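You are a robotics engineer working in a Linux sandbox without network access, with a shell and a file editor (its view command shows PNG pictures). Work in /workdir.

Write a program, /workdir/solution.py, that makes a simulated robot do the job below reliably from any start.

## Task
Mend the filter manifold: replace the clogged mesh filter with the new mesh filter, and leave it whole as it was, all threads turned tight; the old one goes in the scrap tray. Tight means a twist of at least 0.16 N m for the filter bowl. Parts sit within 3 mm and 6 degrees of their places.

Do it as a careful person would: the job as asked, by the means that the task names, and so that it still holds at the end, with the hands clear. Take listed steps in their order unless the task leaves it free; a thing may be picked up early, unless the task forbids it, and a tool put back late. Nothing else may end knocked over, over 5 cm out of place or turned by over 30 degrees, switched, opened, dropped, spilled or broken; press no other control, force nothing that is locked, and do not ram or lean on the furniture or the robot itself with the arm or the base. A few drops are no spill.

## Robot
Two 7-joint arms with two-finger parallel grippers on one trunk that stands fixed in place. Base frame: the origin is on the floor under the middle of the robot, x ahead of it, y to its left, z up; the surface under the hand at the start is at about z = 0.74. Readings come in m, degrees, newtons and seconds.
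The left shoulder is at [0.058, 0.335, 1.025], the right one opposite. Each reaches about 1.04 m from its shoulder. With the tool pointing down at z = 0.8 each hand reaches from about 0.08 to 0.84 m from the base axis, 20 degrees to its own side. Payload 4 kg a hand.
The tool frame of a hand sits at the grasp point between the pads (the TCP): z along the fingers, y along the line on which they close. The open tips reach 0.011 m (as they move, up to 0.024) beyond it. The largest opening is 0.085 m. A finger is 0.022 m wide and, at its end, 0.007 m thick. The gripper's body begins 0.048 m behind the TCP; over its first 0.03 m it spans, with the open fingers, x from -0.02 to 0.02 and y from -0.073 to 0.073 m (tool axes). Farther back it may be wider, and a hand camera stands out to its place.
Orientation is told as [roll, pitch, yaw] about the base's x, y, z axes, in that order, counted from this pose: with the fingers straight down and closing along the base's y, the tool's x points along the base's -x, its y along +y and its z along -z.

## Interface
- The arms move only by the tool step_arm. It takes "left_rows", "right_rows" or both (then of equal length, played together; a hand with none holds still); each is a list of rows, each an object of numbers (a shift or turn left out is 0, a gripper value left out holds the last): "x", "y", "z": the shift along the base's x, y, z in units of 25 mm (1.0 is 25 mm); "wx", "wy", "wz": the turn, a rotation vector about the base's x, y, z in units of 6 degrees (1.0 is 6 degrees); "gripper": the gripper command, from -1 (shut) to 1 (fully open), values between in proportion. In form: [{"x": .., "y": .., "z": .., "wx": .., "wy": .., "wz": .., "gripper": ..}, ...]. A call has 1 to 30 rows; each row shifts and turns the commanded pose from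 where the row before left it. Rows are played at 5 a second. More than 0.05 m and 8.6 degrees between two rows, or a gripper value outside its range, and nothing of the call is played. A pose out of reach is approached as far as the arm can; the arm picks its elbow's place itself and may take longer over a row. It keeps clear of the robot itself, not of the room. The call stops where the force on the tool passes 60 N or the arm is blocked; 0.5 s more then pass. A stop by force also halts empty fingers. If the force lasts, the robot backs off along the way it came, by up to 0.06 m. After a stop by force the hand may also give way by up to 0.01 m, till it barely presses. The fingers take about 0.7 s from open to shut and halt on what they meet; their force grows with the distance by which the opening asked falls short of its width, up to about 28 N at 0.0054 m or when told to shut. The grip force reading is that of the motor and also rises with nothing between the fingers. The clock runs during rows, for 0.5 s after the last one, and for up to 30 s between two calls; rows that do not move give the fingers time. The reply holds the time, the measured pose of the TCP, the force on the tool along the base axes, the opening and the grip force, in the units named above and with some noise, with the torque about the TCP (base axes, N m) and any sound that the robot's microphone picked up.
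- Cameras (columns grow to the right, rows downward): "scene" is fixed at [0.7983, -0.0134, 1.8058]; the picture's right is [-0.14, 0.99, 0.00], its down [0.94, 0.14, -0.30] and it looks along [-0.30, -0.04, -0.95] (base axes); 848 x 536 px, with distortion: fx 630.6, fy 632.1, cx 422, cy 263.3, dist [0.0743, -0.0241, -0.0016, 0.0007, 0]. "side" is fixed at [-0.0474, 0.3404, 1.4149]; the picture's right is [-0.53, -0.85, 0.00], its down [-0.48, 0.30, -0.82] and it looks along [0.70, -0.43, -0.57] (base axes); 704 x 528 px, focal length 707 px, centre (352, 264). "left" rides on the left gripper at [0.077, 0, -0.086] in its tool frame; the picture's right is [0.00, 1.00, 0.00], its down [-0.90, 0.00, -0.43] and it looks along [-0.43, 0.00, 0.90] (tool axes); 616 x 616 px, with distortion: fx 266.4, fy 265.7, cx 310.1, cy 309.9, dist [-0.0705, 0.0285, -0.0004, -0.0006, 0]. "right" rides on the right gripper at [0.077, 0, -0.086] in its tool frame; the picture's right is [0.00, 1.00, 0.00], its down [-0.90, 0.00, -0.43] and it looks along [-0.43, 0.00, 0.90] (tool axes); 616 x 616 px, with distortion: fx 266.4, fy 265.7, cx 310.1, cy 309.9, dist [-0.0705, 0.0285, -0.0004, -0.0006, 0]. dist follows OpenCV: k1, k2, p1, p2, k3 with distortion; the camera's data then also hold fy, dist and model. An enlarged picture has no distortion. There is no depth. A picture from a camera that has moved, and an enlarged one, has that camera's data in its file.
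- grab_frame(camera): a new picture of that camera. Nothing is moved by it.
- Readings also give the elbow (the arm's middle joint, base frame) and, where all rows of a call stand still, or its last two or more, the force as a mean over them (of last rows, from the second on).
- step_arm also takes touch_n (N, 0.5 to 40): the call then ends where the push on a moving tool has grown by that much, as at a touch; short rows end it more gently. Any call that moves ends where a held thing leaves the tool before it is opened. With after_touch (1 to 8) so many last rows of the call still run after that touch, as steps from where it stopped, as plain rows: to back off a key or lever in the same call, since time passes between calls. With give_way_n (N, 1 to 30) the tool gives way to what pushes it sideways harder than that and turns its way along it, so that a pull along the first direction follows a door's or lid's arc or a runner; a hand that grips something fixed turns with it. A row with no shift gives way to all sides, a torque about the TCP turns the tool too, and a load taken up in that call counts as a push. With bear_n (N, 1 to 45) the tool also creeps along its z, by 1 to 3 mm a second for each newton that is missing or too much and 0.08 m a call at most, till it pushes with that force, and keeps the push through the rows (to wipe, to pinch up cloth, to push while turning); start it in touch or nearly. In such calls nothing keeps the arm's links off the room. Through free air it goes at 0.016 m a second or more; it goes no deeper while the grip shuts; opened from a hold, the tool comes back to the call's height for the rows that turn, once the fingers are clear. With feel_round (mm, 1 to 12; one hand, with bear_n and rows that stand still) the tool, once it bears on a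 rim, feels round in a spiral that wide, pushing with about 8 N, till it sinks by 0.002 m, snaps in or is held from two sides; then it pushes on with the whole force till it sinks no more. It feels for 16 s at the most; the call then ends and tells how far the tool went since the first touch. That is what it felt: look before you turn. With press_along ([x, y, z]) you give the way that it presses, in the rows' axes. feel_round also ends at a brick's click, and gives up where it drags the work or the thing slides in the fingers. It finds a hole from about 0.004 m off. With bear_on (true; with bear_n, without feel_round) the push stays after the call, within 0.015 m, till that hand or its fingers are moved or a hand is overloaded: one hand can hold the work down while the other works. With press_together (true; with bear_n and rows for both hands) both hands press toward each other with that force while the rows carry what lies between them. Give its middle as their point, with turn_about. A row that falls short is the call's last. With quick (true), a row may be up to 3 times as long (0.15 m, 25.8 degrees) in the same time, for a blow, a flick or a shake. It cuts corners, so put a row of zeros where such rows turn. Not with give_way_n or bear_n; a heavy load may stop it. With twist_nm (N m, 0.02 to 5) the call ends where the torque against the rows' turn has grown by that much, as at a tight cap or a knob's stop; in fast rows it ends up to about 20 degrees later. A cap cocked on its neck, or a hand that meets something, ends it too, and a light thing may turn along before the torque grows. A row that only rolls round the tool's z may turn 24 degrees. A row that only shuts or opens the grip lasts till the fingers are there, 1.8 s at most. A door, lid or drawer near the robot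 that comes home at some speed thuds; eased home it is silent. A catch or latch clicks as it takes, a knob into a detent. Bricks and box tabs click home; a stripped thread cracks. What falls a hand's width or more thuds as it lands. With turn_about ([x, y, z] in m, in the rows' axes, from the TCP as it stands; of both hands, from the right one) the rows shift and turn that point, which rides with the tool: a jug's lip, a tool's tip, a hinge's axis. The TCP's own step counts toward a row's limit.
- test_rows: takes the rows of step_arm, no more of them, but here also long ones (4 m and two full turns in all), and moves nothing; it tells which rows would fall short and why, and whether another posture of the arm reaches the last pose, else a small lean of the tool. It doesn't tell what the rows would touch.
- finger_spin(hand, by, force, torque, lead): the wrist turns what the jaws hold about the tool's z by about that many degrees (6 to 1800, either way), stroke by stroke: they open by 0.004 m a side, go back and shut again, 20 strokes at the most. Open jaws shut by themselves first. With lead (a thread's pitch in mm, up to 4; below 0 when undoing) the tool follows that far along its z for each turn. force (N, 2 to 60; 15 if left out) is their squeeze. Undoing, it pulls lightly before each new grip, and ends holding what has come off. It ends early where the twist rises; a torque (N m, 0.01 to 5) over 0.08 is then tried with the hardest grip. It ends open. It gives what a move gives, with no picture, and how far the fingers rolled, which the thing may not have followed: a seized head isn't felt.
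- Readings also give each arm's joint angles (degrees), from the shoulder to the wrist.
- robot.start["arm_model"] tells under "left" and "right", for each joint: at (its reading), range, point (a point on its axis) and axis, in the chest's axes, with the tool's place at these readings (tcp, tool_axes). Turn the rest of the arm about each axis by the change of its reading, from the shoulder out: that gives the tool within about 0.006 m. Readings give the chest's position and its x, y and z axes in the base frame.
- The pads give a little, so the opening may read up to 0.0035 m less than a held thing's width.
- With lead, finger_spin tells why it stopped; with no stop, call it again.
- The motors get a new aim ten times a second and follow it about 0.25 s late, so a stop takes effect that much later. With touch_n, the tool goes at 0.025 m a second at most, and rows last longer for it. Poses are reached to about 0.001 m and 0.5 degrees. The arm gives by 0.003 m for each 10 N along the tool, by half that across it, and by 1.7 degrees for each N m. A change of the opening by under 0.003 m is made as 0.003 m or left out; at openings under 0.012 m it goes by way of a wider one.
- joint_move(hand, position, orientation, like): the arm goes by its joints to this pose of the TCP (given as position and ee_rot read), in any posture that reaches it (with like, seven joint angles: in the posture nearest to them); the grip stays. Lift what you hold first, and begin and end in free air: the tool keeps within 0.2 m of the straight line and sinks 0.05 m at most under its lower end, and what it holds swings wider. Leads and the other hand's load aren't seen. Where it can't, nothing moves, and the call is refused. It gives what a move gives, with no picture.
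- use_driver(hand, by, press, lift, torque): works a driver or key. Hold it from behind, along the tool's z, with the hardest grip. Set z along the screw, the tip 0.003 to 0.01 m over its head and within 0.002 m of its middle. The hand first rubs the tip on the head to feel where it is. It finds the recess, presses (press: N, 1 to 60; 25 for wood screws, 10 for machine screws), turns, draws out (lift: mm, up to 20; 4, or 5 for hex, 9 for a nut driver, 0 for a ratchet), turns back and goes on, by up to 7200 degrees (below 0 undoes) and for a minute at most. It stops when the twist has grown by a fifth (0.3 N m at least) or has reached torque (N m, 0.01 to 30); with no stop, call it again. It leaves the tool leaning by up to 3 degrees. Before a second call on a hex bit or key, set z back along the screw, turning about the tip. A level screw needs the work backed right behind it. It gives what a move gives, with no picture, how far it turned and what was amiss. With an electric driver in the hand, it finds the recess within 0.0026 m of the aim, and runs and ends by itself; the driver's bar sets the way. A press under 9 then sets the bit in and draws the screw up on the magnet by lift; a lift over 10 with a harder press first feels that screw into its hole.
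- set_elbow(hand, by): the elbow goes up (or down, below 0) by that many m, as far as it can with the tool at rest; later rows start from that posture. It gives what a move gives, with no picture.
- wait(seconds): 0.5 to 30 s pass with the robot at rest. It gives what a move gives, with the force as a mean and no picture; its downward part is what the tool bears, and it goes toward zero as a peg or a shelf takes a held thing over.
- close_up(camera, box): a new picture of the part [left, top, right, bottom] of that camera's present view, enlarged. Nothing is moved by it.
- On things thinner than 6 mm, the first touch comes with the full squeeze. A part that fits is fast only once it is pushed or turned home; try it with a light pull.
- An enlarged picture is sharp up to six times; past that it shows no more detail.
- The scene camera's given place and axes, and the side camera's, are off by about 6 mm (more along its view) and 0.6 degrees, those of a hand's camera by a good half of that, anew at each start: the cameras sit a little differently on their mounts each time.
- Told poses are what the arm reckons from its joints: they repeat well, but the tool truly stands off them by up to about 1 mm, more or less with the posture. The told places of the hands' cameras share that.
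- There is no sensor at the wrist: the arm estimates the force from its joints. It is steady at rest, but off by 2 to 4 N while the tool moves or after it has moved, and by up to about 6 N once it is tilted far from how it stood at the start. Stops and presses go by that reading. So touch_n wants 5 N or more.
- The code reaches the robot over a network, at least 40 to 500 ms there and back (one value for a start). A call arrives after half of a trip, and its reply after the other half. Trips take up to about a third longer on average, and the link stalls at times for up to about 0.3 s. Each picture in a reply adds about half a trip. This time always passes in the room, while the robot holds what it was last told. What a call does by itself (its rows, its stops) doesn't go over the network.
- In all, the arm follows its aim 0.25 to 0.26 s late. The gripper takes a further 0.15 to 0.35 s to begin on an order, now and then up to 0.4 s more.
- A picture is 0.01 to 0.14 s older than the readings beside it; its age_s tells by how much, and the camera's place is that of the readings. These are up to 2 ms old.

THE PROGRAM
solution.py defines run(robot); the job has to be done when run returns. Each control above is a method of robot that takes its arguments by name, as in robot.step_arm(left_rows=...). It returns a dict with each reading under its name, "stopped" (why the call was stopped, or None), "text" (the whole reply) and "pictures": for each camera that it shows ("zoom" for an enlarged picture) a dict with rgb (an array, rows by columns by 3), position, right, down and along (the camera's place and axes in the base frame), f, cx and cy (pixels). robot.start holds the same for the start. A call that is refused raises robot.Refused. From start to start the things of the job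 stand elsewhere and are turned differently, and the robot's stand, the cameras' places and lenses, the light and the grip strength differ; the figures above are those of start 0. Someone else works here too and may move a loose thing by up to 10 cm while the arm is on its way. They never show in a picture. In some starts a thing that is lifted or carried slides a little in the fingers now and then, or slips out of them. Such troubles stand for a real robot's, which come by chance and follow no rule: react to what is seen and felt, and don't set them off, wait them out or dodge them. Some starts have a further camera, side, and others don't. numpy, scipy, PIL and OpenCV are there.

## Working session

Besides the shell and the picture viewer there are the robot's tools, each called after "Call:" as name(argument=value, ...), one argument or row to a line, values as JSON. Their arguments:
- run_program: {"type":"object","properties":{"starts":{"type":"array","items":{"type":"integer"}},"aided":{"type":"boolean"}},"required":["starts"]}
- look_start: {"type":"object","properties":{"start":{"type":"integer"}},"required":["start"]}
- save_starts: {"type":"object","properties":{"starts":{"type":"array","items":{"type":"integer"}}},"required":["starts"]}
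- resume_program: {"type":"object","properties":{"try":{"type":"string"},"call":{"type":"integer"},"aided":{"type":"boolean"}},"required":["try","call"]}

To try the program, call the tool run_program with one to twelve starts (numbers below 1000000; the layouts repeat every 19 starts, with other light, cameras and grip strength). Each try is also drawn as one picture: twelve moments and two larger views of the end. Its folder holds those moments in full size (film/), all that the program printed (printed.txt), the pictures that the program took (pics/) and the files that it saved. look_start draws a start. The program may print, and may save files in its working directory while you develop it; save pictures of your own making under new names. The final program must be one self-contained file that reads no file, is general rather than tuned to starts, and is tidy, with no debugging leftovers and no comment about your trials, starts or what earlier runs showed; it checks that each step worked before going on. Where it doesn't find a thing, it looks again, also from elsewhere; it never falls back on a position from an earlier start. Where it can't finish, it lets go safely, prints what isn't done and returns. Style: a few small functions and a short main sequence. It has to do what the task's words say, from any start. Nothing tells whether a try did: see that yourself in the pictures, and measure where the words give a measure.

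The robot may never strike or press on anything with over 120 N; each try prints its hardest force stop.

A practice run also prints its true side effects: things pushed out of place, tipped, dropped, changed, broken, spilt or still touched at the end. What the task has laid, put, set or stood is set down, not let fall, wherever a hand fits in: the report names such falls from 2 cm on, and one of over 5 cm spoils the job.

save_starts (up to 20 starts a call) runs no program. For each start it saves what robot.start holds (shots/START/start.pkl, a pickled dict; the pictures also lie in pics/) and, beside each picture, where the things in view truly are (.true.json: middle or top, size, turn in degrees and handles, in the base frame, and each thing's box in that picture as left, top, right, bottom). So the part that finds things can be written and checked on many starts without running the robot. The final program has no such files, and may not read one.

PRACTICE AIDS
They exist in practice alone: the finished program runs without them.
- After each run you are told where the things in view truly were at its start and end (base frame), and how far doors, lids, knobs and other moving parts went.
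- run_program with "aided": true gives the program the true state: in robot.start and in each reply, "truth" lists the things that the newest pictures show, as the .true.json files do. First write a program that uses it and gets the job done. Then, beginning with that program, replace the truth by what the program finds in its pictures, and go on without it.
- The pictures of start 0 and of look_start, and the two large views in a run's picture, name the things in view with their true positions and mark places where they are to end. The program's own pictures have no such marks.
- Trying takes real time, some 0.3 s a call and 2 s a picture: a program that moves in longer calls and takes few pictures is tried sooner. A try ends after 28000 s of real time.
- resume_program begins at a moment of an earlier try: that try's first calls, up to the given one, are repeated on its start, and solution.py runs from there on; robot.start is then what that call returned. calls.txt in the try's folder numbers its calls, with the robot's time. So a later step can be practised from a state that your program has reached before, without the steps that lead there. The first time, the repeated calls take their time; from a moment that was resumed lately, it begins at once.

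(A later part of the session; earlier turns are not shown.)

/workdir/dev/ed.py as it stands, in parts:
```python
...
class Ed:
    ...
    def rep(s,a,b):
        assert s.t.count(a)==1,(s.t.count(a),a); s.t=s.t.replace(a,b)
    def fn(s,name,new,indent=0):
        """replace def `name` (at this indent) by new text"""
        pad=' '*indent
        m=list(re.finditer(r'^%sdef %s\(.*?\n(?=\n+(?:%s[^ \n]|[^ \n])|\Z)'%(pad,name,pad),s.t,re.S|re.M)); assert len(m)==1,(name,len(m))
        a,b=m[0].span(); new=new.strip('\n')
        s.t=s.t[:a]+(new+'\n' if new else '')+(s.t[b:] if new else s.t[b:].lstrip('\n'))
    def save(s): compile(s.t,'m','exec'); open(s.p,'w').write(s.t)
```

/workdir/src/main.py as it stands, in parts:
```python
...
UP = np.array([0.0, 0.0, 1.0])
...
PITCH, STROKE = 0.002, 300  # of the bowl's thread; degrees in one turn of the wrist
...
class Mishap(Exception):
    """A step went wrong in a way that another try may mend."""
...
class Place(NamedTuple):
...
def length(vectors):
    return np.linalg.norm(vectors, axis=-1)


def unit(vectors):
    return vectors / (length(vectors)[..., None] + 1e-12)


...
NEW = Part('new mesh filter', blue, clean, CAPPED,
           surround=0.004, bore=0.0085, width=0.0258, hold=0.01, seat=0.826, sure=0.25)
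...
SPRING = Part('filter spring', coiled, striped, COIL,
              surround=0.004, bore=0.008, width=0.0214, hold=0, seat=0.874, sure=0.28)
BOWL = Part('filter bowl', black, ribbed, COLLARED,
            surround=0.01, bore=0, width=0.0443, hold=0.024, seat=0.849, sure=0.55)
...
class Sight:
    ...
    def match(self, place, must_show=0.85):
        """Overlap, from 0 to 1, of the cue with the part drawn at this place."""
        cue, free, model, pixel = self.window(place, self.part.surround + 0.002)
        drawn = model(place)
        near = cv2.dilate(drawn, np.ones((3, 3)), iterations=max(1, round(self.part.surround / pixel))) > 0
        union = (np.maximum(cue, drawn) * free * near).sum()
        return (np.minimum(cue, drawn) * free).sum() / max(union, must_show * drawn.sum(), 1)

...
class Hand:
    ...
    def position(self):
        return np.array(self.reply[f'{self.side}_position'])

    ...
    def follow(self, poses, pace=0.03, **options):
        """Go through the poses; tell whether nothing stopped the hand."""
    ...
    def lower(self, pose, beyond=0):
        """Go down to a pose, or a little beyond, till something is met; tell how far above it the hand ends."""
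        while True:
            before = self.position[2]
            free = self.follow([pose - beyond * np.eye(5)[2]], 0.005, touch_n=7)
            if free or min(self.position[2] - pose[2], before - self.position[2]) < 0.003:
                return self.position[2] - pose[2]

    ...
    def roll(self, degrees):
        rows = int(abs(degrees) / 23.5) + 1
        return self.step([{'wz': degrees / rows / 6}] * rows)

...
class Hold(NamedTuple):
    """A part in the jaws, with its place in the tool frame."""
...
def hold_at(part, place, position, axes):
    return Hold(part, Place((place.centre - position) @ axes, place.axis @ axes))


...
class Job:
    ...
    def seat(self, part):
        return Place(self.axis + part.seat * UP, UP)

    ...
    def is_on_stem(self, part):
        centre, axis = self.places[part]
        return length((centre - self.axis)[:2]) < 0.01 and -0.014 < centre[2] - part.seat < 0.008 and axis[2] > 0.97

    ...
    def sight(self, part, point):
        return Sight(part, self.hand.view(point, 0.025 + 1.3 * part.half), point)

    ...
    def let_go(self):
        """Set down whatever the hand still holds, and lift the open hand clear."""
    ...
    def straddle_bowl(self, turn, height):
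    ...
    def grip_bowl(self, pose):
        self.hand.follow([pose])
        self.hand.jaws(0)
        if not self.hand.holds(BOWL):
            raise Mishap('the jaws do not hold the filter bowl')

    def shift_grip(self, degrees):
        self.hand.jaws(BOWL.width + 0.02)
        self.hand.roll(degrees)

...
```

```bash
cd /workdir; sed -n 900,1400p src/main.py
```

```text
    def candidates(self, part, near, heights):
        """Places that look like the part: first round a point, then all over the bench, from ever new sides."""
        right, left = self.hands
        cells, near = grid(np.arange(0.2, 1, 0.05), np.arange(-0.8, 0.81, 0.05), [BENCH]), np.r_[near[:2], BENCH]
        cells = cells[self.is_over_bench(cells) & (look_up(heights, cells) < BLOCK_TOP + 0.02)]
        close, right_side, left_side = length(cells - near) < 0.3, cells[:, 1] < 0.3, cells[:, 1] > 0.1
        for hand, chosen, turn in ((right, close, 45), (right, right_side, 135), (left, left_side, 45),
                                   (right, right_side, 315), (left, left_side, 225)):
            self.use(hand)
            for sight in self.sweep(part, cells[chosen], near, turn):
                places = [fit_resting([sight], place) for place in sight.guesses(heights) if sight.match(place) > 0.3]
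                likely = [place for place in places if sight.match(place) > 0.55 or belief([sight], place) > 0.4]
                yield from sorted(likely, key=lambda place: -belief([sight], place))

    def find(self, part, near, *guesses, floor=BENCH):
        """Find a part at one of the guessed places, or else anywhere on the bench."""
        self.places.pop(part, None)
        heights, tried = np.maximum(self.heights(), floor), []
        for place in chain(guesses, self.candidates(part, near, heights)):
            if all(length(place.centre - centre) > 0.02 for centre in tried):
                if self.inspect(part, place, heights):
                    return
                tried.append(place.centre)
        raise Unfinished(f'the {part.name} is nowhere in reach')

    def find_again(self, part, near):
        """Find a part on the manifold, where it was last seen, or else round a point."""
        seat = self.seat(part)
        last = self.places.pop(part, seat)
        self.use(self.hands[0])
        sights = [self.sight(part, seat.centre) for turn in (45, 135) if self.face(seat.centre, 0.13, turn)]
        if sights and part is SPRING:
            seat = fit(sights, seat, 0.004 * np.eye(3)[:2])
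        if belief(sights, seat) > part.sure:
            self.places[part] = seat
        else:
            self.find(part, near, *([] if length(last.centre - seat.centre) < 0.015 else [last]))

    def glance(self, part):
        """Check from where the hand is that a part is at its place."""
        place = self.places[part]
        sight = self.sight(part, place.centre)
        if self.is_on_stem(part):
            there = belief([sight], place, 0.5) > part.sure
        else:
            there = sight.match(place, 0.5) > max(0.4, sight.match(fit_resting([sight], place), 0.5) - 0.18)
        if not there:
            raise Mishap(f'the {part.name} is not at its place')

    def find_tray(self):
        near = self.tray[0] if self.tray else self.axis
        for distance, turn in product((0.2, 0.32), (45, 180, 315)):
            tray = self.face(near + BENCH * UP, distance, turn) and see_tray(self.hand.view())
            if tray:
                self.tray = tray
                return
        raise Unfinished('the scrap tray is not in sight')

    def survey(self):
        for hand in reversed(self.hands):
            hand.go_home()
        self.use(self.hand)
        views = self.hand.first_views
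        self.bench = see_bench(views)
        for corners in surroundings(self.bench) + see_leaflet(views[0]):
            build_up(self.fixtures, corners)
        self.find(BOWL, self.bench, floor=BLOCK_TOP)
        self.axis, self.tight_height = self.places[BOWL].centre * [1, 1, 0], self.places[BOWL].centre[2]
        for corners in see_manifold(views, self.axis):
            build_up(self.fixtures, corners)
        self.bare = see_bare(views, self.axis + grid(*[np.arange(-0.3, 0.31, 0.03)] * 2, [BENCH]))
        self.tray = next(filter(None, map(see_tray, views)), None)
        if not self.tray:
            self.find_tray()
        self.find(NEW, self.axis)
        self.feel_axis()
        self.places.update({part: self.seat(part) for part in (SPRING, OLD)})

    # moving the parts

    def usable(self, hand, poses, body, part, held):
        """For each pose, a cost that grows with strain and nearness to things; endless if it cannot be taken."""
        costs = np.maximum(hand.strain(poses), hand.strain(self.above(poses, held)))
        costs[costs > 1] = np.inf
        for margin, cost in ((0.003, np.inf), (0.012, 0.5)):
            costs[lowest(poses, body, self.heights(margin, [part])) > poses[..., 2] - 0.001] += cost
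        return costs

    def best_rest(self, hand, held, spots, lean, start):
        """Spot and yaw at which a held part is best set down, coming from a pose; None if there is none."""
        yaws = np.arange(0, 360, 15)
        poses = held.poses(spots, yaws, lean)
        if abs(poses[0, 4]) > 95:
            return None
        body = gripper_points(held.part.width, held.part.width + 0.012)
        costs = self.usable(hand, poses, body, held.part, held)
        costs += np.abs(wrapped(poses[:, 3] - start[3])) / 180 + np.repeat(np.arange(len(spots)), len(yaws)) / 10
        if lean:  # it should come to lie so that it can be stood up next
            later = poses * [1, 1, 1, 1, 0] + np.array([[[0, 0, 0.01, 0, -lean / 2]], [[0, 0, 0.01, 180, lean / 2]]])
            costs += 3 * self.usable(self.hands[0], later, body, held.part, None).min(0).clip(0, 2)
        for i in np.argsort(costs)[:6]:
            if costs[i] < np.inf and hand.route(start, self.above(poses[i], held), *self.clearance(held)) is not None:
                return spots[i // len(yaws)], yaws[i % len(yaws)]
        return None

    def plan(self, hand, part, spots, lean, most_tilt):
        """The grasp with the least tilt, at both ends, from which the part can be set on one of the spots."""
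        place, options = self.places[part], []
        axes = [place.axis] if part is BOWL or place.stands else [place.axis, -place.axis]
        for axis, tilt in product(axes, range(-60, 51, 10)):
            for grasp, offset in grasps(part, Place(place.centre, axis), tilt):
                held = hold_at(part, Place(place.centre, axis), grasp[:3], tool_axes(grasp))
                tilts = np.array([tilt, held.poses(spots[:1], [0], lean)[0, 4]])
                if abs(tilts[1]) <= most_tilt:
                    options.append((np.maximum(tilts, -1.3 * tilts) @ [0.02, 0.05] + 30 * offset, grasp, held))
        for play in (0.012, 0.005) if options else ():
            opening, poses = part.width + 2 * play, np.array([grasp for _, grasp, _ in options])
            costs = self.usable(hand, poses, gripper_points(part.width, opening), part, None)
            costs += np.abs(wrapped(poses[:, 3] - hand.pose[3])) / 180 + [cost for cost, _, _ in options]
            hopeless = []
            for i in np.argsort(costs)[:np.isfinite(costs).sum()]:
                cost, grasp, held = options[i]
                if hopeless.count(round(cost, 2)) < 2:
                    rest = self.best_rest(hand, held, spots, lean, self.above(grasp, held))
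                    if rest:
                        self.places[part] = Place(place.centre, tool_axes(grasp) @ held.place.axis)
                        return Plan(grasp, opening, *rest, lean)
                    hopeless.append(round(cost, 2))
        return None

    def choose(self, part, goal):
        """A hand and a plan that take the part to its goal, or to where it is better placed for that."""
        there, bench = goal.spots(part), self.bench_spots(part)
        if self.places[part].stands and self.places[part].axis[2] > 0:
            ways = [(there, 0, 32), (there, 0, 72), (bench, 0, 62)]
        else:
            ways = [(there, 0, 52), (bench, 0, 62), (there, 0, 72), (bench, 0, 82), (bench, 90, 52), (bench, -90, 52)]
            if goal is self.scrap:
                ways[:0] = [(there, 90, 42), (there, -90, 42)]
        for way, hand in product(ways, self.hands):
            plan = len(way[0]) and self.plan(hand, part, *way)
            if plan:
                return hand, plan
        return None, None

    def choose_rake(self, part):
        """A hand and a stroke of its shut fingers that leave a lying part with more room, or nearer by."""
        place, body = self.places[part], gripper_points(0)
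        floor = place.centre[2] - part.extent(place.axis)
        room = MAP_CELL * cv2.distanceTransform(np.uint8(self.heights(0, [part]) < floor + 0.006), cv2.DIST_L2, 5)
        handy = self.axis + BENCH * UP - 0.16 * heading(0)

        def promise(way):
            points = place.centre + grid((-part.half, 0, part.half), (0.01, 0.03)) @ [place.axis, way]
            return np.sqrt(look_up(room, points).clip(0, 0.1)).mean() - 0.5 * length(place.centre + 0.04 * way - handy)

        ways = sorted((heading(bearing(place.axis) + turn) for turn in range(0, 360, 90)), key=promise, reverse=True)
        for way, hand in product([way for way in ways if promise(way) > promise(0 * way)], self.hands):
            starts = rakes(part, place, way)
            strokes = starts + np.linspace(0, 0.05, 5)[:, None, None] * np.r_[way, 0, 0]
            costs = self.usable(hand, strokes, body, part, None).max(0) + np.abs(starts[:, 4]) / 40
            if costs.min() < np.inf:
                return hand, strokes[:, costs.argmin()]
        return None, None

    def pick(self, part, plan):
        hand = self.hand
        self.travel(self.above(plan.grasp, None))
        self.glance(part)
        hand.jaws(plan.opening)
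        if hand.lower(plan.grasp) > 0.004:
            raise Mishap(f'something is in the way of the {part.name}')
        hand.jaws(0)
        if not hand.holds(part):
            raise Mishap(f'the jaws missed the {part.name}')
        centre, axis = hold_at(part, self.places.pop(part), hand.position, hand.axes).place
        self.held = Hold(part, Place(centre * [1, 0, 1], unit(axis * [1, 0, 1])))

    def rake(self, part, stroke):
        hand, way = self.hand, (stroke[-1] - stroke[0])[:3]
        self.travel(self.above(stroke[0], None))
        hand.jaws(0)
        hand.lower(stroke[0])
        hand.follow(stroke[1:], 0.004, touch_n=20)
        self.let_go()
        self.find(part, self.places[part].centre, self.places[part]._replace(centre=self.places[part].centre + way / 2))

    def check_grip(self):
        """See how the held part sits in the jaws, which it may have slid or swung in."""
        (part, (centre, axis)), hand = self.held, self.hand
        place = Place(hand.position + hand.axes @ centre, hand.axes @ axis)
        sight, pivot = self.sight(part, place.centre), hand.axes[:, 1]
        self.check_hold()
        if part is BOWL:  # the shadows on the manifold are as dark as the bowl
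            manifold = self.axis + grid((-0.06, 0.06), (-0.09, 0.09), (BENCH, BLOCK_TOP))
            fill(sight.view.free, sight.view.project(manifold), 0)
        slid = fit([sight], place, [0.008 * place.axis])
        swung = fit([sight], slid, [0.008 * place.axis, 0.003 * np.cross(pivot, place.axis)], [4 * pivot])
        place = swung if sight.match(swung, 0.3) > sight.match(slid, 0.3) + 0.045 else slid
        if sight.match(place, 0.3) > 0.5:
            self.held = hold_at(part, place, hand.position, hand.axes)

    def set_down(self, spot, yaw, lean):
        hand, part = self.hand, self.held.part
        self.travel(self.above(self.held.poses([spot], [yaw], lean)[0], self.held))
        self.check_grip()
        pose = self.held.poses([spot], [yaw], lean)[0]
        self.travel(self.above(pose, self.held))
        if hand.lower(pose, beyond=0.015) > 0.003 and length((spot - self.axis)[:2]) < 0.001:
            self.check_hold()
            hand.feel_in()
        self.check_hold()
        if not -0.012 < hand.position[2] - pose[2] < 0.006:
            raise Mishap(f'the {part.name} did not come to rest where it should')
        axis = heading(yaw) * np.sign(lean) if lean else UP
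        self.places[part], self.held = Place(spot + part.extent(axis) * UP, axis), None
        hand.jaws(part.width + 0.016)
        self.rise()
        hand.jaws(FULL_GAP)
        self.glance(part)

    def let_go(self):
        """Set down whatever the hand still holds, and lift the open hand clear."""
        hand = self.hand
        if self.held and hand.holds(self.held.part):
            with suppress(Mishap):
                self.rise()
                rest = self.best_rest(hand, self.held, self.bench_spots(self.held.part), 0, hand.pose)
                if rest:
                    self.set_down(*rest, 0)
        if self.held and hand.holds(self.held.part):
            hand.lower(hand.at_height(BENCH + 0.02))
        self.held = None
        if hand.gap > 0.005:
            hand.jaws(min(FULL_GAP, hand.gap + 0.016))
        hand.follow([self.above(hand.pose, None)], 0.02)
        hand.jaws(FULL_GAP)

    def recover(self, part):
        """After a mishap, learn anew where the part is, and the spring that the bowl may have hit."""
        near = self.hand.position
        self.let_go()
        self.find_again(part, near)
        if part is BOWL and not self.is_on_stem(BOWL) and self.is_on_stem(SPRING):
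            self.find_again(SPRING, self.axis)

    def carry(self, part, goal):
        """Take a part to its goal, or a step toward it; tell whether a hand could take it as it lies."""
        hand, plan = self.choose(part, goal)
        if plan:
            self.use(hand)
            try:
                self.pick(part, plan)
                self.set_down(plan.spot, plan.yaw, plan.lean)
            except Mishap as mishap:
                print(f'Trying again: {mishap}.')
                self.recover(part)
                if isinstance(mishap, Slip) and goal is not self.aside and goal.has(part):
                    self.carry(part, goal)  # it is to be set down there, not to fall in
        return bool(plan)

    def make_room(self, part):
        """Move a loose part that crowds this one, or else rake this one out."""
        centre = self.places[part].centre
        for other in (BOWL, NEW, SPRING):
            crowds = other is not part and length(self.places[other].centre - centre) < 0.04 + 2 * other.half
            if crowds and not self.is_on_stem(other) and self.carry(other, self.aside):
                return
        hand, stroke = self.choose_rake(part)
        if not hand:
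            raise Unfinished(f'no hand can take the {part.name} as it lies')
        self.use(hand)
        with suppress(Mishap):
            self.rake(part, stroke)

    def bring(self, parts, goal):
        """Move the parts to the goal in their order, till they are all there."""
        for _ in range(12 + len(parts)):
            part = next((part for part in parts if not goal.has(part)), None)
            if part is None:
                return
            if part is BOWL and self.is_on_stem(BOWL):
                self.unscrew()
            if not self.carry(part, goal):
                self.make_room(part)
        raise Unfinished(f'the {part.name} is not {goal.name}')

    def open_up(self):
        self.bring([BOWL, SPRING], self.aside)

    def discard(self):
        for _ in range(4):
            self.find_tray()
            if self.is_in_tray(OLD):
                return
            self.bring([OLD], self.scrap)
        raise Unfinished('the clogged mesh filter is not in the scrap tray')

    # the thread

    def straddle_bowl(self, turn, height):
        self.use(self.hands[0])
        centre = self.axis + height * UP
        pose = np.r_[centre + (BOWL.hold - 0.001) * UP, self.hand.yaw_at(centre, turn), 0]
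        self.travel(self.above(pose, None))
        self.hand.jaws(BOWL.width + 0.02)
        if self.hand.lower(pose) > 0.004:
            raise Mishap('the jaws do not go round the filter bowl')
        return pose

    def grip_bowl(self, pose):
        self.hand.follow([pose])
        self.hand.jaws(0)
        if not self.hand.holds(BOWL):
            raise Mishap('the jaws do not hold the filter bowl')

    def shift_grip(self, degrees):
        self.hand.jaws(BOWL.width + 0.02)
        self.hand.roll(degrees)

    def feel_axis(self):
        """Pinch the fixed bowl from four sides: the jaws draw the hand onto the thread's axis."""
        pose, shift = self.straddle_bowl(60, self.tight_height), np.zeros(3)
        for turn in (-90, -90, -90, 0):
            self.grip_bowl(pose)
            across = unit(self.hand.axes[:, 1] * [1, 1, 0])
            shift += across * ((self.hand.position - self.axis) @ across) / 2
            self.shift_grip(turn)
            pose[3] += turn
        self.axis = self.axis + shift

    def comes_off(self):
        resting = self.hand.pose
        self.hand.follow([self.hand.at_height(resting[2] + 0.011)], 0.003, touch_n=12)
        lift = self.hand.position[2] - resting[2]
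        self.hand.lower(resting)
        return lift > 0.008

    def unscrew(self):
        """Turn the bowl till a light pull lifts it, and leave it resting on the neck."""
        pose = self.straddle_bowl(330, self.places[BOWL].centre[2])
        for count in range(10):
            self.grip_bowl(pose)
            self.hand.roll(STROKE)
            if count >= 5 and self.comes_off():
                self.places[BOWL] = self.seat(BOWL)
                self.let_go()
                return
            self.shift_grip(-STROKE)
            pose[2] += PITCH * STROKE / 360 * (count < 4)
        raise Unfinished('the filter bowl does not come off')

    def screw_on(self):
        """Screw the bowl on; tell whether it takes the full twist without turning further."""
        hand, pose = self.hands[0], self.straddle_bowl(30, BOWL.seat)
        for _ in range(4):
            self.grip_bowl(pose)
            hand.step([{'z': -0.1}])
            hand.roll(-STROKE)
            self.shift_grip(STROKE)
            pose[2] -= PITCH * STROKE / 360
        hand.roll(-60)
        for _ in range(6):
            hand.reply = hand.robot.finger_spin(hand=hand.side, by=360, force=30, torque=TWIST, lead=1000 * PITCH)
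            if hand.reply['stopped'] and abs(hand.reply['fingers rolled']) < 6:
                return True
        return False

    def tighten(self):
        """Tell whether the bowl could be screwed tight and then stands as low as it did."""
        tight = False
        with suppress(Mishap):
            tight = self.screw_on()
        self.let_go()
        self.find(BOWL, self.axis, Place(self.axis + self.tight_height * UP, UP))
        return tight and abs(self.places[BOWL].centre[2] - self.tight_height) < 0.0025

    def reassemble(self):
        for _ in range(3):
            self.bring([NEW, SPRING, BOWL], self.manifold)
            if self.tighten():
                return
            print('Trying again: the filter bowl did not go home.')
            self.bring([BOWL], self.aside)
            self.find_again(SPRING, self.axis)
        raise Unfinished('the filter bowl does not go home')

    def withdraw(self):
        with suppress(self.hand.robot.Refused):
            self.let_go()
            self.hand.follow([self.hand.at_height(self.hand.position[2] + 0.03)])


def run(robot):
    job = Job(robot)
    steps = {'find the parts': job.survey,
             'take off the bowl and the spring': job.open_up,
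             'put the clogged filter in the scrap tray': job.discard,
             'fit the new filter, the spring and the bowl, turned tight': job.reassemble}
    try:
        for name in list(steps):
            steps[name]()
            del steps[name]
        print('Done: the new filter is in, the bowl is tight and the old filter is in the scrap tray.')
    except (Unfinished, Mishap, robot.Refused) as reason:
        print(f'Stopped: {reason}. Not done: {"; ".join(steps)}.')
    job.withdraw()
```

```bash
cd /workdir; cp src/main.py src/main_v14.py; cat dev/ed.py; cat dev/hooks.py 2>/dev/null | head -150; cat dev/build.sh dev/nt.sh dev/lg.sh
```

```text
import re
class Ed:
    def __init__(s,p='/workdir/src/main.py'): s.p=p; s.t=open(p).read()
    def rep(s,a,b):
        assert s.t.count(a)==1,(s.t.count(a),a); s.t=s.t.replace(a,b)
    def fn(s,name,new,indent=0):
        """replace def `name` (at this indent) by new text"""
        pad=' '*indent
        m=list(re.finditer(r'^%sdef %s\(.*?\n(?=\n+(?:%s[^ \n]|[^ \n])|\Z)'%(pad,name,pad),s.t,re.S|re.M)); assert len(m)==1,(name,len(m))
        a,b=m[0].span(); new=new.strip('\n')
        s.t=s.t[:a]+(new+'\n' if new else '')+(s.t[b:] if new else s.t[b:].lstrip('\n'))
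    def save(s): compile(s.t,'m','exec'); open(s.p,'w').write(s.t)


# ======== dev hooks
import time as _time, pickle as _pickle, traceback as _tb, functools as _ft
_log = open('log.txt', 'w'); _T0 = _time.time(); _S = dict(job=None, truth={}, shots=[], depth=0)
def log(*a): print(*a, file=_log, flush=True)
def _f(x):
    if isinstance(x, Part): return x.name.split()[0] if 'mesh' in x.name else x.name.split()[1]
    if isinstance(x, Place): return 'P(%s|%s)' % (_f(x.centre), _f(np.round(x.axis, 2)))
    if isinstance(x, Hand): return x.side
    if isinstance(x, Goal): return x.name
    if isinstance(x, np.ndarray):
        return '[' + ' '.join(('%.4f' % v).rstrip('0').replace('0.', '.', 1) if abs(v) < 1 else '%.3f' % v if abs(v) < 2 else '%.0f' % v for v in x) + ']' if x.ndim == 1 else 'arr%s' % (x.shape,)
    if isinstance(x, (list, tuple)): return '(' + ','.join(map(_f, x[:6])) + ')'
    if isinstance(x, float): return '%.4g' % x
    return str(x)[:60]
def _tr(part):
    t = _S['truth'].get(part.name); return t and (np.array(t['centre']), t['tilt'], t['yaw'])
def _err(part, place):
    t = _tr(part)
    return 'err %s tilt %.0f/%s yaw %.0f/%s' % (np.round((place.centre - t[0]) * 1e3, 1), angle(place.axis, UP), t[1], bearing(place.axis), t[2]) if t else ''
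def _wrap(cls, name, after=None):
    f = getattr(cls, name)
    @_ft.wraps(f)
    def g(self, *a, **k):
        job = _S['job']; c0 = _time.process_time(); _S['depth'] += 1; r = None
        try:
            r = f(self, *a, **k); return r
        except Exception as e:
            r = 'EXC ' + str(e); raise
        finally:
            _S['depth'] -= 1
            try: x = after(self, r, *a) if after else ''
            except Exception as e: x = 'hookerr %r' % e
            log(' ' * _S['depth'] + '%.0f/%.0f' % (job.hand.reply['clock'], _time.time() - _T0), name, ' '.join(map(_f, a)), '->', _f(r), x, 'cpu %.1f' % (_time.process_time() - c0))
    setattr(cls, name, g)
def _state(h): return '%s gap %.4f F%s j%s' % (_f(h.pose), h.gap, h.reply[h.side + '_contact_force'], np.round(h.reply[h.side + '_joint angles']).astype(int).tolist())
class _Spy:
    def __init__(s, robot): s._r = robot
    def __getattr__(s, n):
        v = getattr(s._r, n)
        if not callable(v) or n == 'Refused': return v
        def g(**k):
            r = (n == 'step_arm' and '_inject' in globals() and _inject(s._r, k)) or v(**k)
            if n == 'close_up':
                _S['truth'] = {t['name']: t for t in r.get('truth', []) if 'centre' in t}; _S['box'] = k['box']
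            if r.get('stopped') or n == 'finger_spin': log('      STOP', n, str(r['stopped'])[:150], r.get('fingers rolled', ''), r.get('strokes', ''), _f(np.array(r[_S['job'].hand.side + '_position'])), r[_S['job'].hand.side + '_contact_force'], r[_S['job'].hand.side + '_torque'][2])
            return r
        return g
_view = Hand.view
def _view2(self, *a):
    v = _view(self, *a); j = _S['job']
    _S['shots'].append(dict(origin=v.origin, axes=v.axes, focal=v.focal, middle=v.middle, balance=self.balance, args=a, pose=self.pose, tool=self.axes, gap=self.gap, truth=_S['truth'], clock=self.reply['clock'],
        jpg=cv2.imencode('.jpg', np.clip(v.rgb / self.balance + .5, 0, 255).astype(np.uint8), [1, 97])[1], free=cv2.imencode('.png', v.free.astype(np.uint8))[1],
        held=j.held and (j.held.part.name, tuple(j.held.place)), caller=[f.name for f in _tb.extract_stack() if f.name not in ('g', '_view2', 'sight', '_sight2', '<listcomp>')][-1]))
    return v
Hand.view = _view2
_sight = Job.sight
def _sight2(self, part, point):
    s = _S['sight'] = _sight(self, part, point); _S['shots'][-1]['part'] = part.name; return s
Job.sight = _sight2
_rec = recognise
def recognise(sights, guesses):
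    p = _rec(sights, guesses); log('      recognise #%d' % (len(_S['shots']) - 1), _f(p), 'belief %.2f' % belief(sights, p), [(round(float(s.match(p)), 2), round(float(s.marks(p)), 2)) for s in sights], _err(sights[0].part, p)); return p
_bel = belief
def belief(sights, place, *a):
    b = _bel(sights, place, *a)
    if _tb.extract_stack()[-2].name == 'find_again': log('      seat belief #%d %.2f' % (len(_S['shots']) - 1, b), _err(sights[0].part, place))
    return b
def _inhand(j, r):
    h = j.hand; p = Place(h.position + h.axes @ j.held.place.centre, h.axes @ j.held.place.axis)
    return '#%d %s match %.2f %s' % (len(_S['shots']) - 1, _f(j.held.place), _S['sight'].match(p, .4), _err(j.held.part, p))
_wrap(Hand, 'go_home', lambda h, r: _state(h)); _wrap(Hand, 'calibrate', lambda h, r: '%s %s' % (np.round(h.mount[:3] * 1e3, 1), np.round(np.degrees(h.mount[3:]), 2)))
_wrap(Hand, 'lower', lambda h, r, *a: _state(h)); _wrap(Hand, 'feel_in', lambda h, r, *a: _state(h) + ' | ' + ' '.join(l for l in h.reply['text'].split('\n') if not l.startswith(('left', 'right', 'chest', 'clock', 'truth')))[:300])
_wrap(Job, 'travel', lambda j, r, *a: _state(j.hand))
_wrap(Job, 'glance', lambda j, r, p: '#%d match %.2f marks %.2f %s' % (len(_S['shots']) - 1, _S['sight'].match(j.places[p], .5), _S['sight'].marks(j.places[p]), _err(p, j.places[p])))
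_wrap(Job, 'check_grip', _inhand); _wrap(Job, 'pick', lambda j, r, *a: 'gap %.4f' % j.hand.gap)
_wrap(Job, 'survey', lambda j, r: 'tray %s bare %d bench %s' % (_f(j.tray), len(j.bare), _f(j.bench)))
_wrap(Job, 'tighten', lambda j, r: 'dz %.4f' % (j.places[BOWL].centre[2] - j.tight_height))
for _n in 'find find_again choose choose_rake rake set_down let_go recover unscrew find_tray comes_off'.split(): _wrap(Job, _n)
_wrap(Job, 'feel_axis', lambda j, r: 'seen %s felt %s true %s' % (_f(j.places[BOWL].centre), _f(j.axis), _tr(BOWL) and _f(_tr(BOWL)[0])))
_gb = Job.grip_bowl
def _gb2(self, pose):
    try: _gb(self, pose)
    except Mishap: log('      grip_bowl failed', _state(self.hand)); raise
Job.grip_bowl = _gb2
_init = Job.__init__
def _init2(self, robot): _S['job'] = self; _init(self, robot)
Job.__init__ = _init2
_run = run
def run(robot):
    try: _run(_Spy(robot))
    except Exception: log(_tb.format_exc()); print('CRASH', _tb.format_exc()[-300:])
    j = _S['job']
    _pickle.dump(dict(shots=_S['shots'], fixtures=cv2.imencode('.png', np.round(j.fixtures * 1e4).astype(np.uint16))[1], axis=j.axis, tray=j.tray, bare=j.bare), open('shots.pkl', 'wb'))
#!/bin/bash
# build.sh [seed]: dev build; with a seed also induced troubles
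cd /workdir
cat src/main.py dev/hooks.py > solution.py
if [ -n "$1" ]; then echo "SEED = $1" >> solution.py; cat ${2:-dev/inject.py} >> solution.py; fi
python -m py_compile solution.py && echo built
#!/bin/bash
# log without successful travels, from the unscrew on
for r in "$@"; do W=${W:-190} dev/lg.sh . $r | awk '/^==/{print} / unscrew/{on=1} on && (!/ travel / || /EXC/) && !/ lower .*-> -?0\.000/ && !/ (let_go|recover|pick) /' ; done
#!/bin/bash
# usage: lg.sh pattern run...
p=$1; shift
for r in "$@"; do echo "== $r"; grep -E "$p" runs/$r/log.txt | sed -E 's/; the commanded pose[^[]*/ /; s/the force on the tool changed by as much as was asked/TOUCH/; s/ \(right hand\)//; s/ -> None//; s/, / /g; s/ cpu [0-9.]+//; s/step_arm stopped in row//; s/ +/ /g; s/ yaw -?[0-9]+\/-?[0-9.]+$//; s/^ ([0-9]+)\/[0-9]+/\1/' | cut -c1-${W:-200}; done
```

```bash
cd /workdir; cat > /tmp/e1.py <<'EOF'
import sys; sys.path.insert(0,'dev')
from ed import Ed
e=Ed()
e.rep("pose = np.r_[centre + (BOWL.hold - 0.001) * UP,","pose = np.r_[centre + (BOWL.hold + 0.005) * UP,")
e.rep("""        centre, axis = hold_at(part, self.places.pop(part), hand.position, hand.axes).place
        self.held = Hold(part, Place(centre * [1, 0, 1], unit(axis * [1, 0, 1])))
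""","""        centre, axis = hold_at(part, self.places[part], hand.position, hand.axes).place
        if part is BOWL and self.is_on_stem(BOWL):
            self.ease_off()
        del self.places[part]
        self.held = Hold(part, Place(centre * [1, 0, 1], unit(axis * [1, 0, 1])))
""")
e.fn('comes_off','''
    def ease_off(self):
        """Turn the held bowl back a little, as its thread may have caught again, and lift it with a light pull."""
        resting = self.hand.pose + [0, 0, 0, 15, 0]
        self.hand.follow([resting])
        self.hand.follow([resting + [0, 0, 0.011, 0, 0]], 0.003, touch_n=12)
        if self.hand.position[2] < resting[2] + 0.008:
            self.hand.lower(resting)
            raise Mishap('the filter bowl is still on its thread')
''',4)
e.fn('unscrew','''
    def unscrew(self):
        """Turn the bowl off its thread, and leave it resting on the neck."""
        with suppress(Mishap):
            pose = self.straddle_bowl(330, self.places[BOWL].centre[2])
            for stroke in range(6):
                if stroke:
                    self.shift_grip(-STROKE)
                self.grip_bowl(pose)
                self.hand.roll(STROKE)
                pose[2] += PITCH * STROKE / 360 * (stroke < 4)
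            self.places[BOWL] = self.seat(BOWL)
        self.let_go()
''',4)
e.rep("""        centre = self.places[part].centre
        for other in (BOWL, NEW, SPRING):
            crowds = other is not part and length(self.places[other].centre - centre) < 0.04 + 2 * other.half
""","""        centre, room = self.places[part].centre, 0.085 if self.places[part].stands else 0.145
        for other in (BOWL, NEW, SPRING):
            crowds = other is not part and length(self.places[other].centre - centre) < room
""")
e.rep("""        place = swung if sight.match(swung, 0.3) > sight.match(slid, 0.3) + 0.045 else slid
        if sight.match(place, 0.3) > 0.5:
            self.held = hold_at(part, place, hand.position, hand.axes)
""","""        if sight.match(swung, 0.3) > max(0.5, sight.match(slid, 0.3) + 0.045):
            self.held = hold_at(part, swung, hand.position, hand.axes)
        elif sight.match(slid, 0.3) > 0.5 and slid.centre[2] < place.centre[2] + 0.001:  # nothing slides upward
            self.held = hold_at(part, slid, hand.position, hand.axes)
""")
e.save()
EOF
python /tmp/e1.py; sed -i 's/find_tray comes_off/find_tray ease_off/' dev/hooks.py; dev/build.sh; awk 'length>120' src/main.py
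```

```text
built
```

Call:
run_program(
  starts=[46,48,49,50,51,52,53,54,55,56,57,58],
  aided=true,
)

```text
start 46: the program ran to its end; ended at 581 s after 282 calls; force stops 0; side effects: none; picture: runs/018_start46/film.png
truly, at the start (base frame, m): new mesh filter middle [0.634, -0.174, 0.778], turned 2.0 degrees; filter bowl middle [0.575, 0.015, 0.841], turned -90.0 degrees; scrap tray top [0.595, 0.245, 0.743], turned -90.0 degrees; scrap tray middle [0.595, 0.245, 0.755], turned -90.0 degrees
truly, at the end (base frame, m): new mesh filter middle [0.575, 0.015, 0.826], turned 16.0 degrees; filter bowl middle [0.575, 0.015, 0.841], turned -133.0 degrees; clogged mesh filter middle [0.57, 0.22, 0.782], turned -60.0 degrees; scrap tray top [0.595, 0.245, 0.743], turned -90.0 degrees; leaflet middle [0.822, 0.133, 0.873], turned -90.0 degrees; scrap tray middle [0.595, 0.245, 0.755], turned -90.0 degrees
Done: the new filter is in, the bowl is tight and the old filter is in the scrap tray.

start 48: the program ran to its end; ended at 1046 s after 513 calls; force stops 0; side effects: none; picture: runs/018_start48/film.png
truly, at the start (base frame, m): new mesh filter middle [0.602, -0.118, 0.778], turned 69.0 degrees; filter bowl middle [0.675, -0.135, 0.841], turned -90.0 degrees; scrap tray top [0.695, 0.095, 0.743], turned -90.0 degrees
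truly, at the end (base frame, m): new mesh filter middle [0.675, -0.135, 0.826], turned 68.0 degrees; filter bowl middle [0.675, -0.135, 0.841], turned -133.0 degrees; clogged mesh filter middle [0.669, 0.097, 0.782], turned -75.0 degrees; scrap tray top [0.695, 0.095, 0.743], turned -90.0 degrees; leaflet middle [0.896, -0.246, 0.873], turned -83.0 degrees; scrap tray middle [0.695, 0.095, 0.755], turned -90.0 degrees
Trying again: the clogged mesh filter is not at its place.
Trying again: the new mesh filter is not at its place.
Trying again: the new mesh filter is not at its place.
Trying again: the new mesh filter is not at its place.
Trying again: the new mesh filter is not at its place.
Trying again: the new mesh filter is not at its place.
Trying again: the new mesh filter is not at its place.
Trying again: the new mesh filter is not at its place.
Trying again: the new mesh filter is not at its place.
Done: the new filter is in, the bowl is tight and the old filter is in the scrap tray.

start 49: the program ran to its end; ended at 616 s after 299 calls; force stops 0; side effects: none; picture: runs/018_start49/film.png
truly, at the start (base frame, m): new mesh filter middle [0.648, -0.151, 0.778], turned -133.0 degrees; filter bowl middle [0.575, -0.135, 0.841], turned -90.0 degrees; scrap tray top [0.595, 0.095, 0.743], turned -90.0 degrees; scrap tray middle [0.595, 0.095, 0.755], turned -90.0 degrees
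truly, at the end (base frame, m): new mesh filter middle [0.575, -0.135, 0.826], turned -134.0 degrees; filter bowl middle [0.575, -0.135, 0.841], turned -78.0 degrees; clogged mesh filter middle [0.596, 0.095, 0.782], turned -90.0 degrees; scrap tray top [0.595, 0.095, 0.743], turned -90.0 degrees; leaflet middle [0.851, -0.119, 0.873], turned -90.0 degrees; scrap tray middle [0.595, 0.095, 0.755], turned -90.0 degrees
Trying again: the clogged mesh filter is not at its place.
Done: the new filter is in, the bowl is tight and the old filter is in the scrap tray.

start 50: the program ran to its end; ended at 643 s after 299 calls; force stops 0; side effects: none; picture: runs/018_start50/film.png
truly, at the start (base frame, m): new mesh filter middle [0.693, -0.14, 0.778], turned 12.0 degrees; filter bowl middle [0.575, 0.065, 0.841], turned -90.0 degrees; scrap tray top [0.595, 0.295, 0.743], turned -90.0 degrees; scrap tray middle [0.595, 0.295, 0.755], turned -90.0 degrees
truly, at the end (base frame, m): new mesh filter middle [0.576, 0.065, 0.826], turned 26.0 degrees; filter bowl middle [0.575, 0.065, 0.841], turned -112.0 degrees; clogged mesh filter middle [0.571, 0.295, 0.782], turned -60.0 degrees; scrap tray top [0.595, 0.295, 0.743], turned -90.0 degrees; scrap tray middle [0.595, 0.295, 0.755], turned -90.0 degrees; leaflet middle [0.895, -0.033, 0.873], turned -94.0 degrees
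Trying again: the filter bowl is not at its place.
Done: the new filter is in, the bowl is tight and the old filter is in the scrap tray.

start 51: the program ran to its end; ended at 669 s after 322 calls; force stops 0; side effects: none; picture: runs/018_start51/film.png
truly, at the start (base frame, m): new mesh filter middle [0.529, -0.175, 0.778], turned -7.0 degrees; filter bowl middle [0.625, 0.015, 0.841], turned -90.0 degrees; scrap tray top [0.645, 0.245, 0.743], turned -90.0 degrees
truly, at the end (base frame, m): new mesh filter middle [0.625, 0.016, 0.826], turned -8.0 degrees; filter bowl middle [0.625, 0.015, 0.841], turned -150.0 degrees; clogged mesh filter middle [0.647, 0.22, 0.782], turned -75.0 degrees; scrap tray top [0.645, 0.245, 0.743], turned -90.0 degrees; leaflet middle [0.869, -0.117, 0.873], turned -89.0 degrees; scrap tray middle [0.645, 0.245, 0.755], turned -90.0 degrees
Trying again: the clogged mesh filter is not at its place.
Done: the new filter is in, the bowl is tight and the old filter is in the scrap tray.

start 52: the program ran to its end; ended at 624 s after 280 calls; force stops 0; side effects: none; picture: runs/018_start52/film.png
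truly, at the start (base frame, m): new mesh filter middle [0.534, -0.131, 0.778], turned -97.0 degrees; filter bowl middle [0.525, -0.035, 0.841], turned -90.0 degrees; scrap tray top [0.545, 0.195, 0.743], turned -90.0 degrees; scrap tray middle [0.545, 0.195, 0.755], turned -90.0 degrees
truly, at the end (base frame, m): new mesh filter middle [0.525, -0.035, 0.826], turned -98.0 degrees; filter bowl middle [0.525, -0.035, 0.841], turned -90.0 degrees; clogged mesh filter middle [0.545, 0.17, 0.782], turned -90.0 degrees; scrap tray top [0.545, 0.195, 0.743], turned -90.0 degrees; scrap tray middle [0.545, 0.195, 0.755], turned -90.0 degrees; leaflet middle [0.852, 0.082, 0.873], turned -85.0 degrees
Done: the new filter is in, the bowl is tight and the old filter is in the scrap tray.

start 53: the program ran to its end; ended at 616 s after 278 calls; force stops 0; side effects: none; picture: runs/018_start53/film.png
truly, at the start (base frame, m): new mesh filter middle [0.387, -0.07, 0.778], turned -49.0 degrees; filter bowl middle [0.525, -0.035, 0.841], turned -90.0 degrees; scrap tray top [0.545, 0.195, 0.743], turned -90.0 degrees; scrap tray middle [0.545, 0.195, 0.755], turned -90.0 degrees
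truly, at the end (base frame, m): new mesh filter middle [0.525, -0.036, 0.826], turned -80.0 degrees; filter bowl middle [0.525, -0.035, 0.841], turned -96.0 degrees; clogged mesh filter middle [0.545, 0.17, 0.782], turned -90.0 degrees; scrap tray top [0.545, 0.195, 0.743], turned -90.0 degrees; scrap tray middle [0.545, 0.195, 0.755], turned -90.0 degrees; leaflet middle [0.853, -0.007, 0.873], turned -77.0 degrees
Done: the new filter is in, the bowl is tight and the old filter is in the scrap tray.

start 54: the program ran to its end; ended at 725 s after 309 calls; force stops 0; side effects: none; picture: runs/018_start54/film.png
truly, at the start (base frame, m): new mesh filter middle [0.618, 0.056, 0.778], turned -55.0 degrees; filter bowl middle [0.525, -0.035, 0.841], turned -90.0 degrees; scrap tray top [0.545, 0.195, 0.743], turned -90.0 degrees; scrap tray middle [0.545, 0.195, 0.755], turned -90.0 degrees
truly, at the end (base frame, m): new mesh filter middle [0.525, -0.035, 0.826], turned -69.0 degrees; filter bowl middle [0.525, -0.035, 0.841], turned -105.0 degrees; clogged mesh filter middle [0.521, 0.195, 0.782], turned -67.0 degrees; scrap tray top [0.545, 0.195, 0.743], turned -90.0 degrees; scrap tray middle [0.545, 0.195, 0.755], turned -90.0 degrees; leaflet middle [0.841, -0.128, 0.873], turned -98.0 degrees
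Trying again: the clogged mesh filter slipped out.
Done: the new filter is in, the bowl is tight and the old filter is in the scrap tray.

start 55: the program ran to its end; ended at 655 s after 274 calls; force stops 0; side effects: none; picture: runs/018_start55/film.png
truly, at the start (base frame, m): new mesh filter middle [0.581, -0.159, 0.778], turned 63.0 degrees; filter bowl middle [0.575, -0.035, 0.841], turned -90.0 degrees; scrap tray top [0.595, 0.195, 0.743], turned -90.0 degrees; scrap tray middle [0.595, 0.195, 0.755], turned -90.0 degrees
truly, at the end (base frame, m): new mesh filter middle [0.575, -0.034, 0.826], turned 61.0 degrees; filter bowl middle [0.575, -0.035, 0.841], turned -90.0 degrees; clogged mesh filter middle [0.596, 0.194, 0.782], turned -60.0 degrees; scrap tray top [0.595, 0.195, 0.743], turned -90.0 degrees; leaflet middle [0.79, -0.153, 0.873], turned -85.0 degrees; scrap tray middle [0.595, 0.195, 0.755], turned -90.0 degrees
Done: the new filter is in, the bowl is tight and the old filter is in the scrap tray.

start 56: the program ran to its end; ended at 1299 s after 637 calls; force stops 0; side effects: none; picture: runs/018_start56/film.png
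truly, at the start (base frame, m): new mesh filter middle [0.449, -0.069, 0.778], turned -48.0 degrees; filter bowl middle [0.575, -0.035, 0.841], turned -90.0 degrees; scrap tray top [0.595, 0.195, 0.743], turned -90.0 degrees; scrap tray middle [0.595, 0.195, 0.755], turned -90.0 degrees
truly, at the end (base frame, m): new mesh filter middle [0.449, -0.069, 0.778], turned -48.0 degrees; filter spring middle [0.485, -0.215, 0.75], turned -150.0 degrees; filter bowl middle [0.394, -0.156, 0.793], turned -90.0 degrees; clogged mesh filter middle [0.661, 0.096, 0.753], turned 48.0 degrees; scrap tray top [0.595, 0.195, 0.743], turned -90.0 degrees; leaflet middle [0.858, 0.037, 0.873], turned -97.0 degrees; scrap tray middle [0.595, 0.195, 0.755], turned -90.0 degrees
Trying again: the clogged mesh filter slipped out.
Trying again: the clogged mesh filter is not at its place.
Trying again: the clogged mesh filter is not at its place.
Trying again: the clogged mesh filter is not at its place.
Trying again: the clogged mesh filter is not at its place.
Trying again: the clogged mesh filter is not at its place.
Trying again: the clogged mesh filter is not at its place.
Trying again: the clogged mesh filter is not at its place.
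Trying again: the clogged mesh filter is not at its place.
Trying again: the clogged mesh filter is not at its place.
Trying again: the clogged mesh filter is not at its place.
Trying again: the clogged mesh filter is not at its place.
Trying again: the clogged mesh filter is not at its place.
Stopped: the clogged mesh filter is not in the scrap tray. Not done: put the clogged filter in the scrap tray; fit the new filter, the spring and the bowl, turned tight.

start 57: the program ran to its end; ended at 655 s after 298 calls; force stops 0; side effects: none; picture: runs/018_start57/film.png
truly, at the start (base frame, m): new mesh filter middle [0.644, -0.089, 0.778], turned 151.0 degrees; filter bowl middle [0.575, -0.035, 0.841], turned -90.0 degrees; scrap tray top [0.595, 0.195, 0.743], turned -90.0 degrees; scrap tray middle [0.595, 0.195, 0.755], turned -90.0 degrees
truly, at the end (base frame, m): new mesh filter middle [0.575, -0.036, 0.826], turned 136.0 degrees; filter bowl middle [0.575, -0.035, 0.841], turned -106.0 degrees; clogged mesh filter middle [0.596, 0.194, 0.782], turned -60.0 degrees; scrap tray top [0.595, 0.195, 0.743], turned -90.0 degrees; scrap tray middle [0.595, 0.195, 0.755], turned -90.0 degrees; leaflet middle [0.911, -0.146, 0.873], turned -74.0 degrees
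Trying again: the clogged mesh filter is not at its place.
Done: the new filter is in, the bowl is tight and the old filter is in the scrap tray.

start 58: the program ran to its end; ended at 599 s after 282 calls; force stops 0; side effects: none; picture: runs/018_start58/film.png
truly, at the start (base frame, m): new mesh filter middle [0.704, 0.015, 0.778], turned 133.0 degrees; filter bowl middle [0.625, -0.035, 0.841], turned -90.0 degrees; scrap tray top [0.645, 0.195, 0.743], turned -90.0 degrees; scrap tray middle [0.645, 0.195, 0.755], turned -90.0 degrees
truly, at the end (base frame, m): new mesh filter middle [0.625, -0.035, 0.826], turned 118.0 degrees; filter bowl middle [0.625, -0.035, 0.841], turned -133.0 degrees; clogged mesh filter middle [0.621, 0.17, 0.782], turned -60.0 degrees; scrap tray top [0.645, 0.195, 0.743], turned -90.0 degrees; leaflet middle [0.874, -0.049, 0.873], turned -79.0 degrees; scrap tray middle [0.645, 0.195, 0.755], turned -90.0 degrees
Done: the new filter is in, the bowl is tight and the old filter is in the scrap tray.
```

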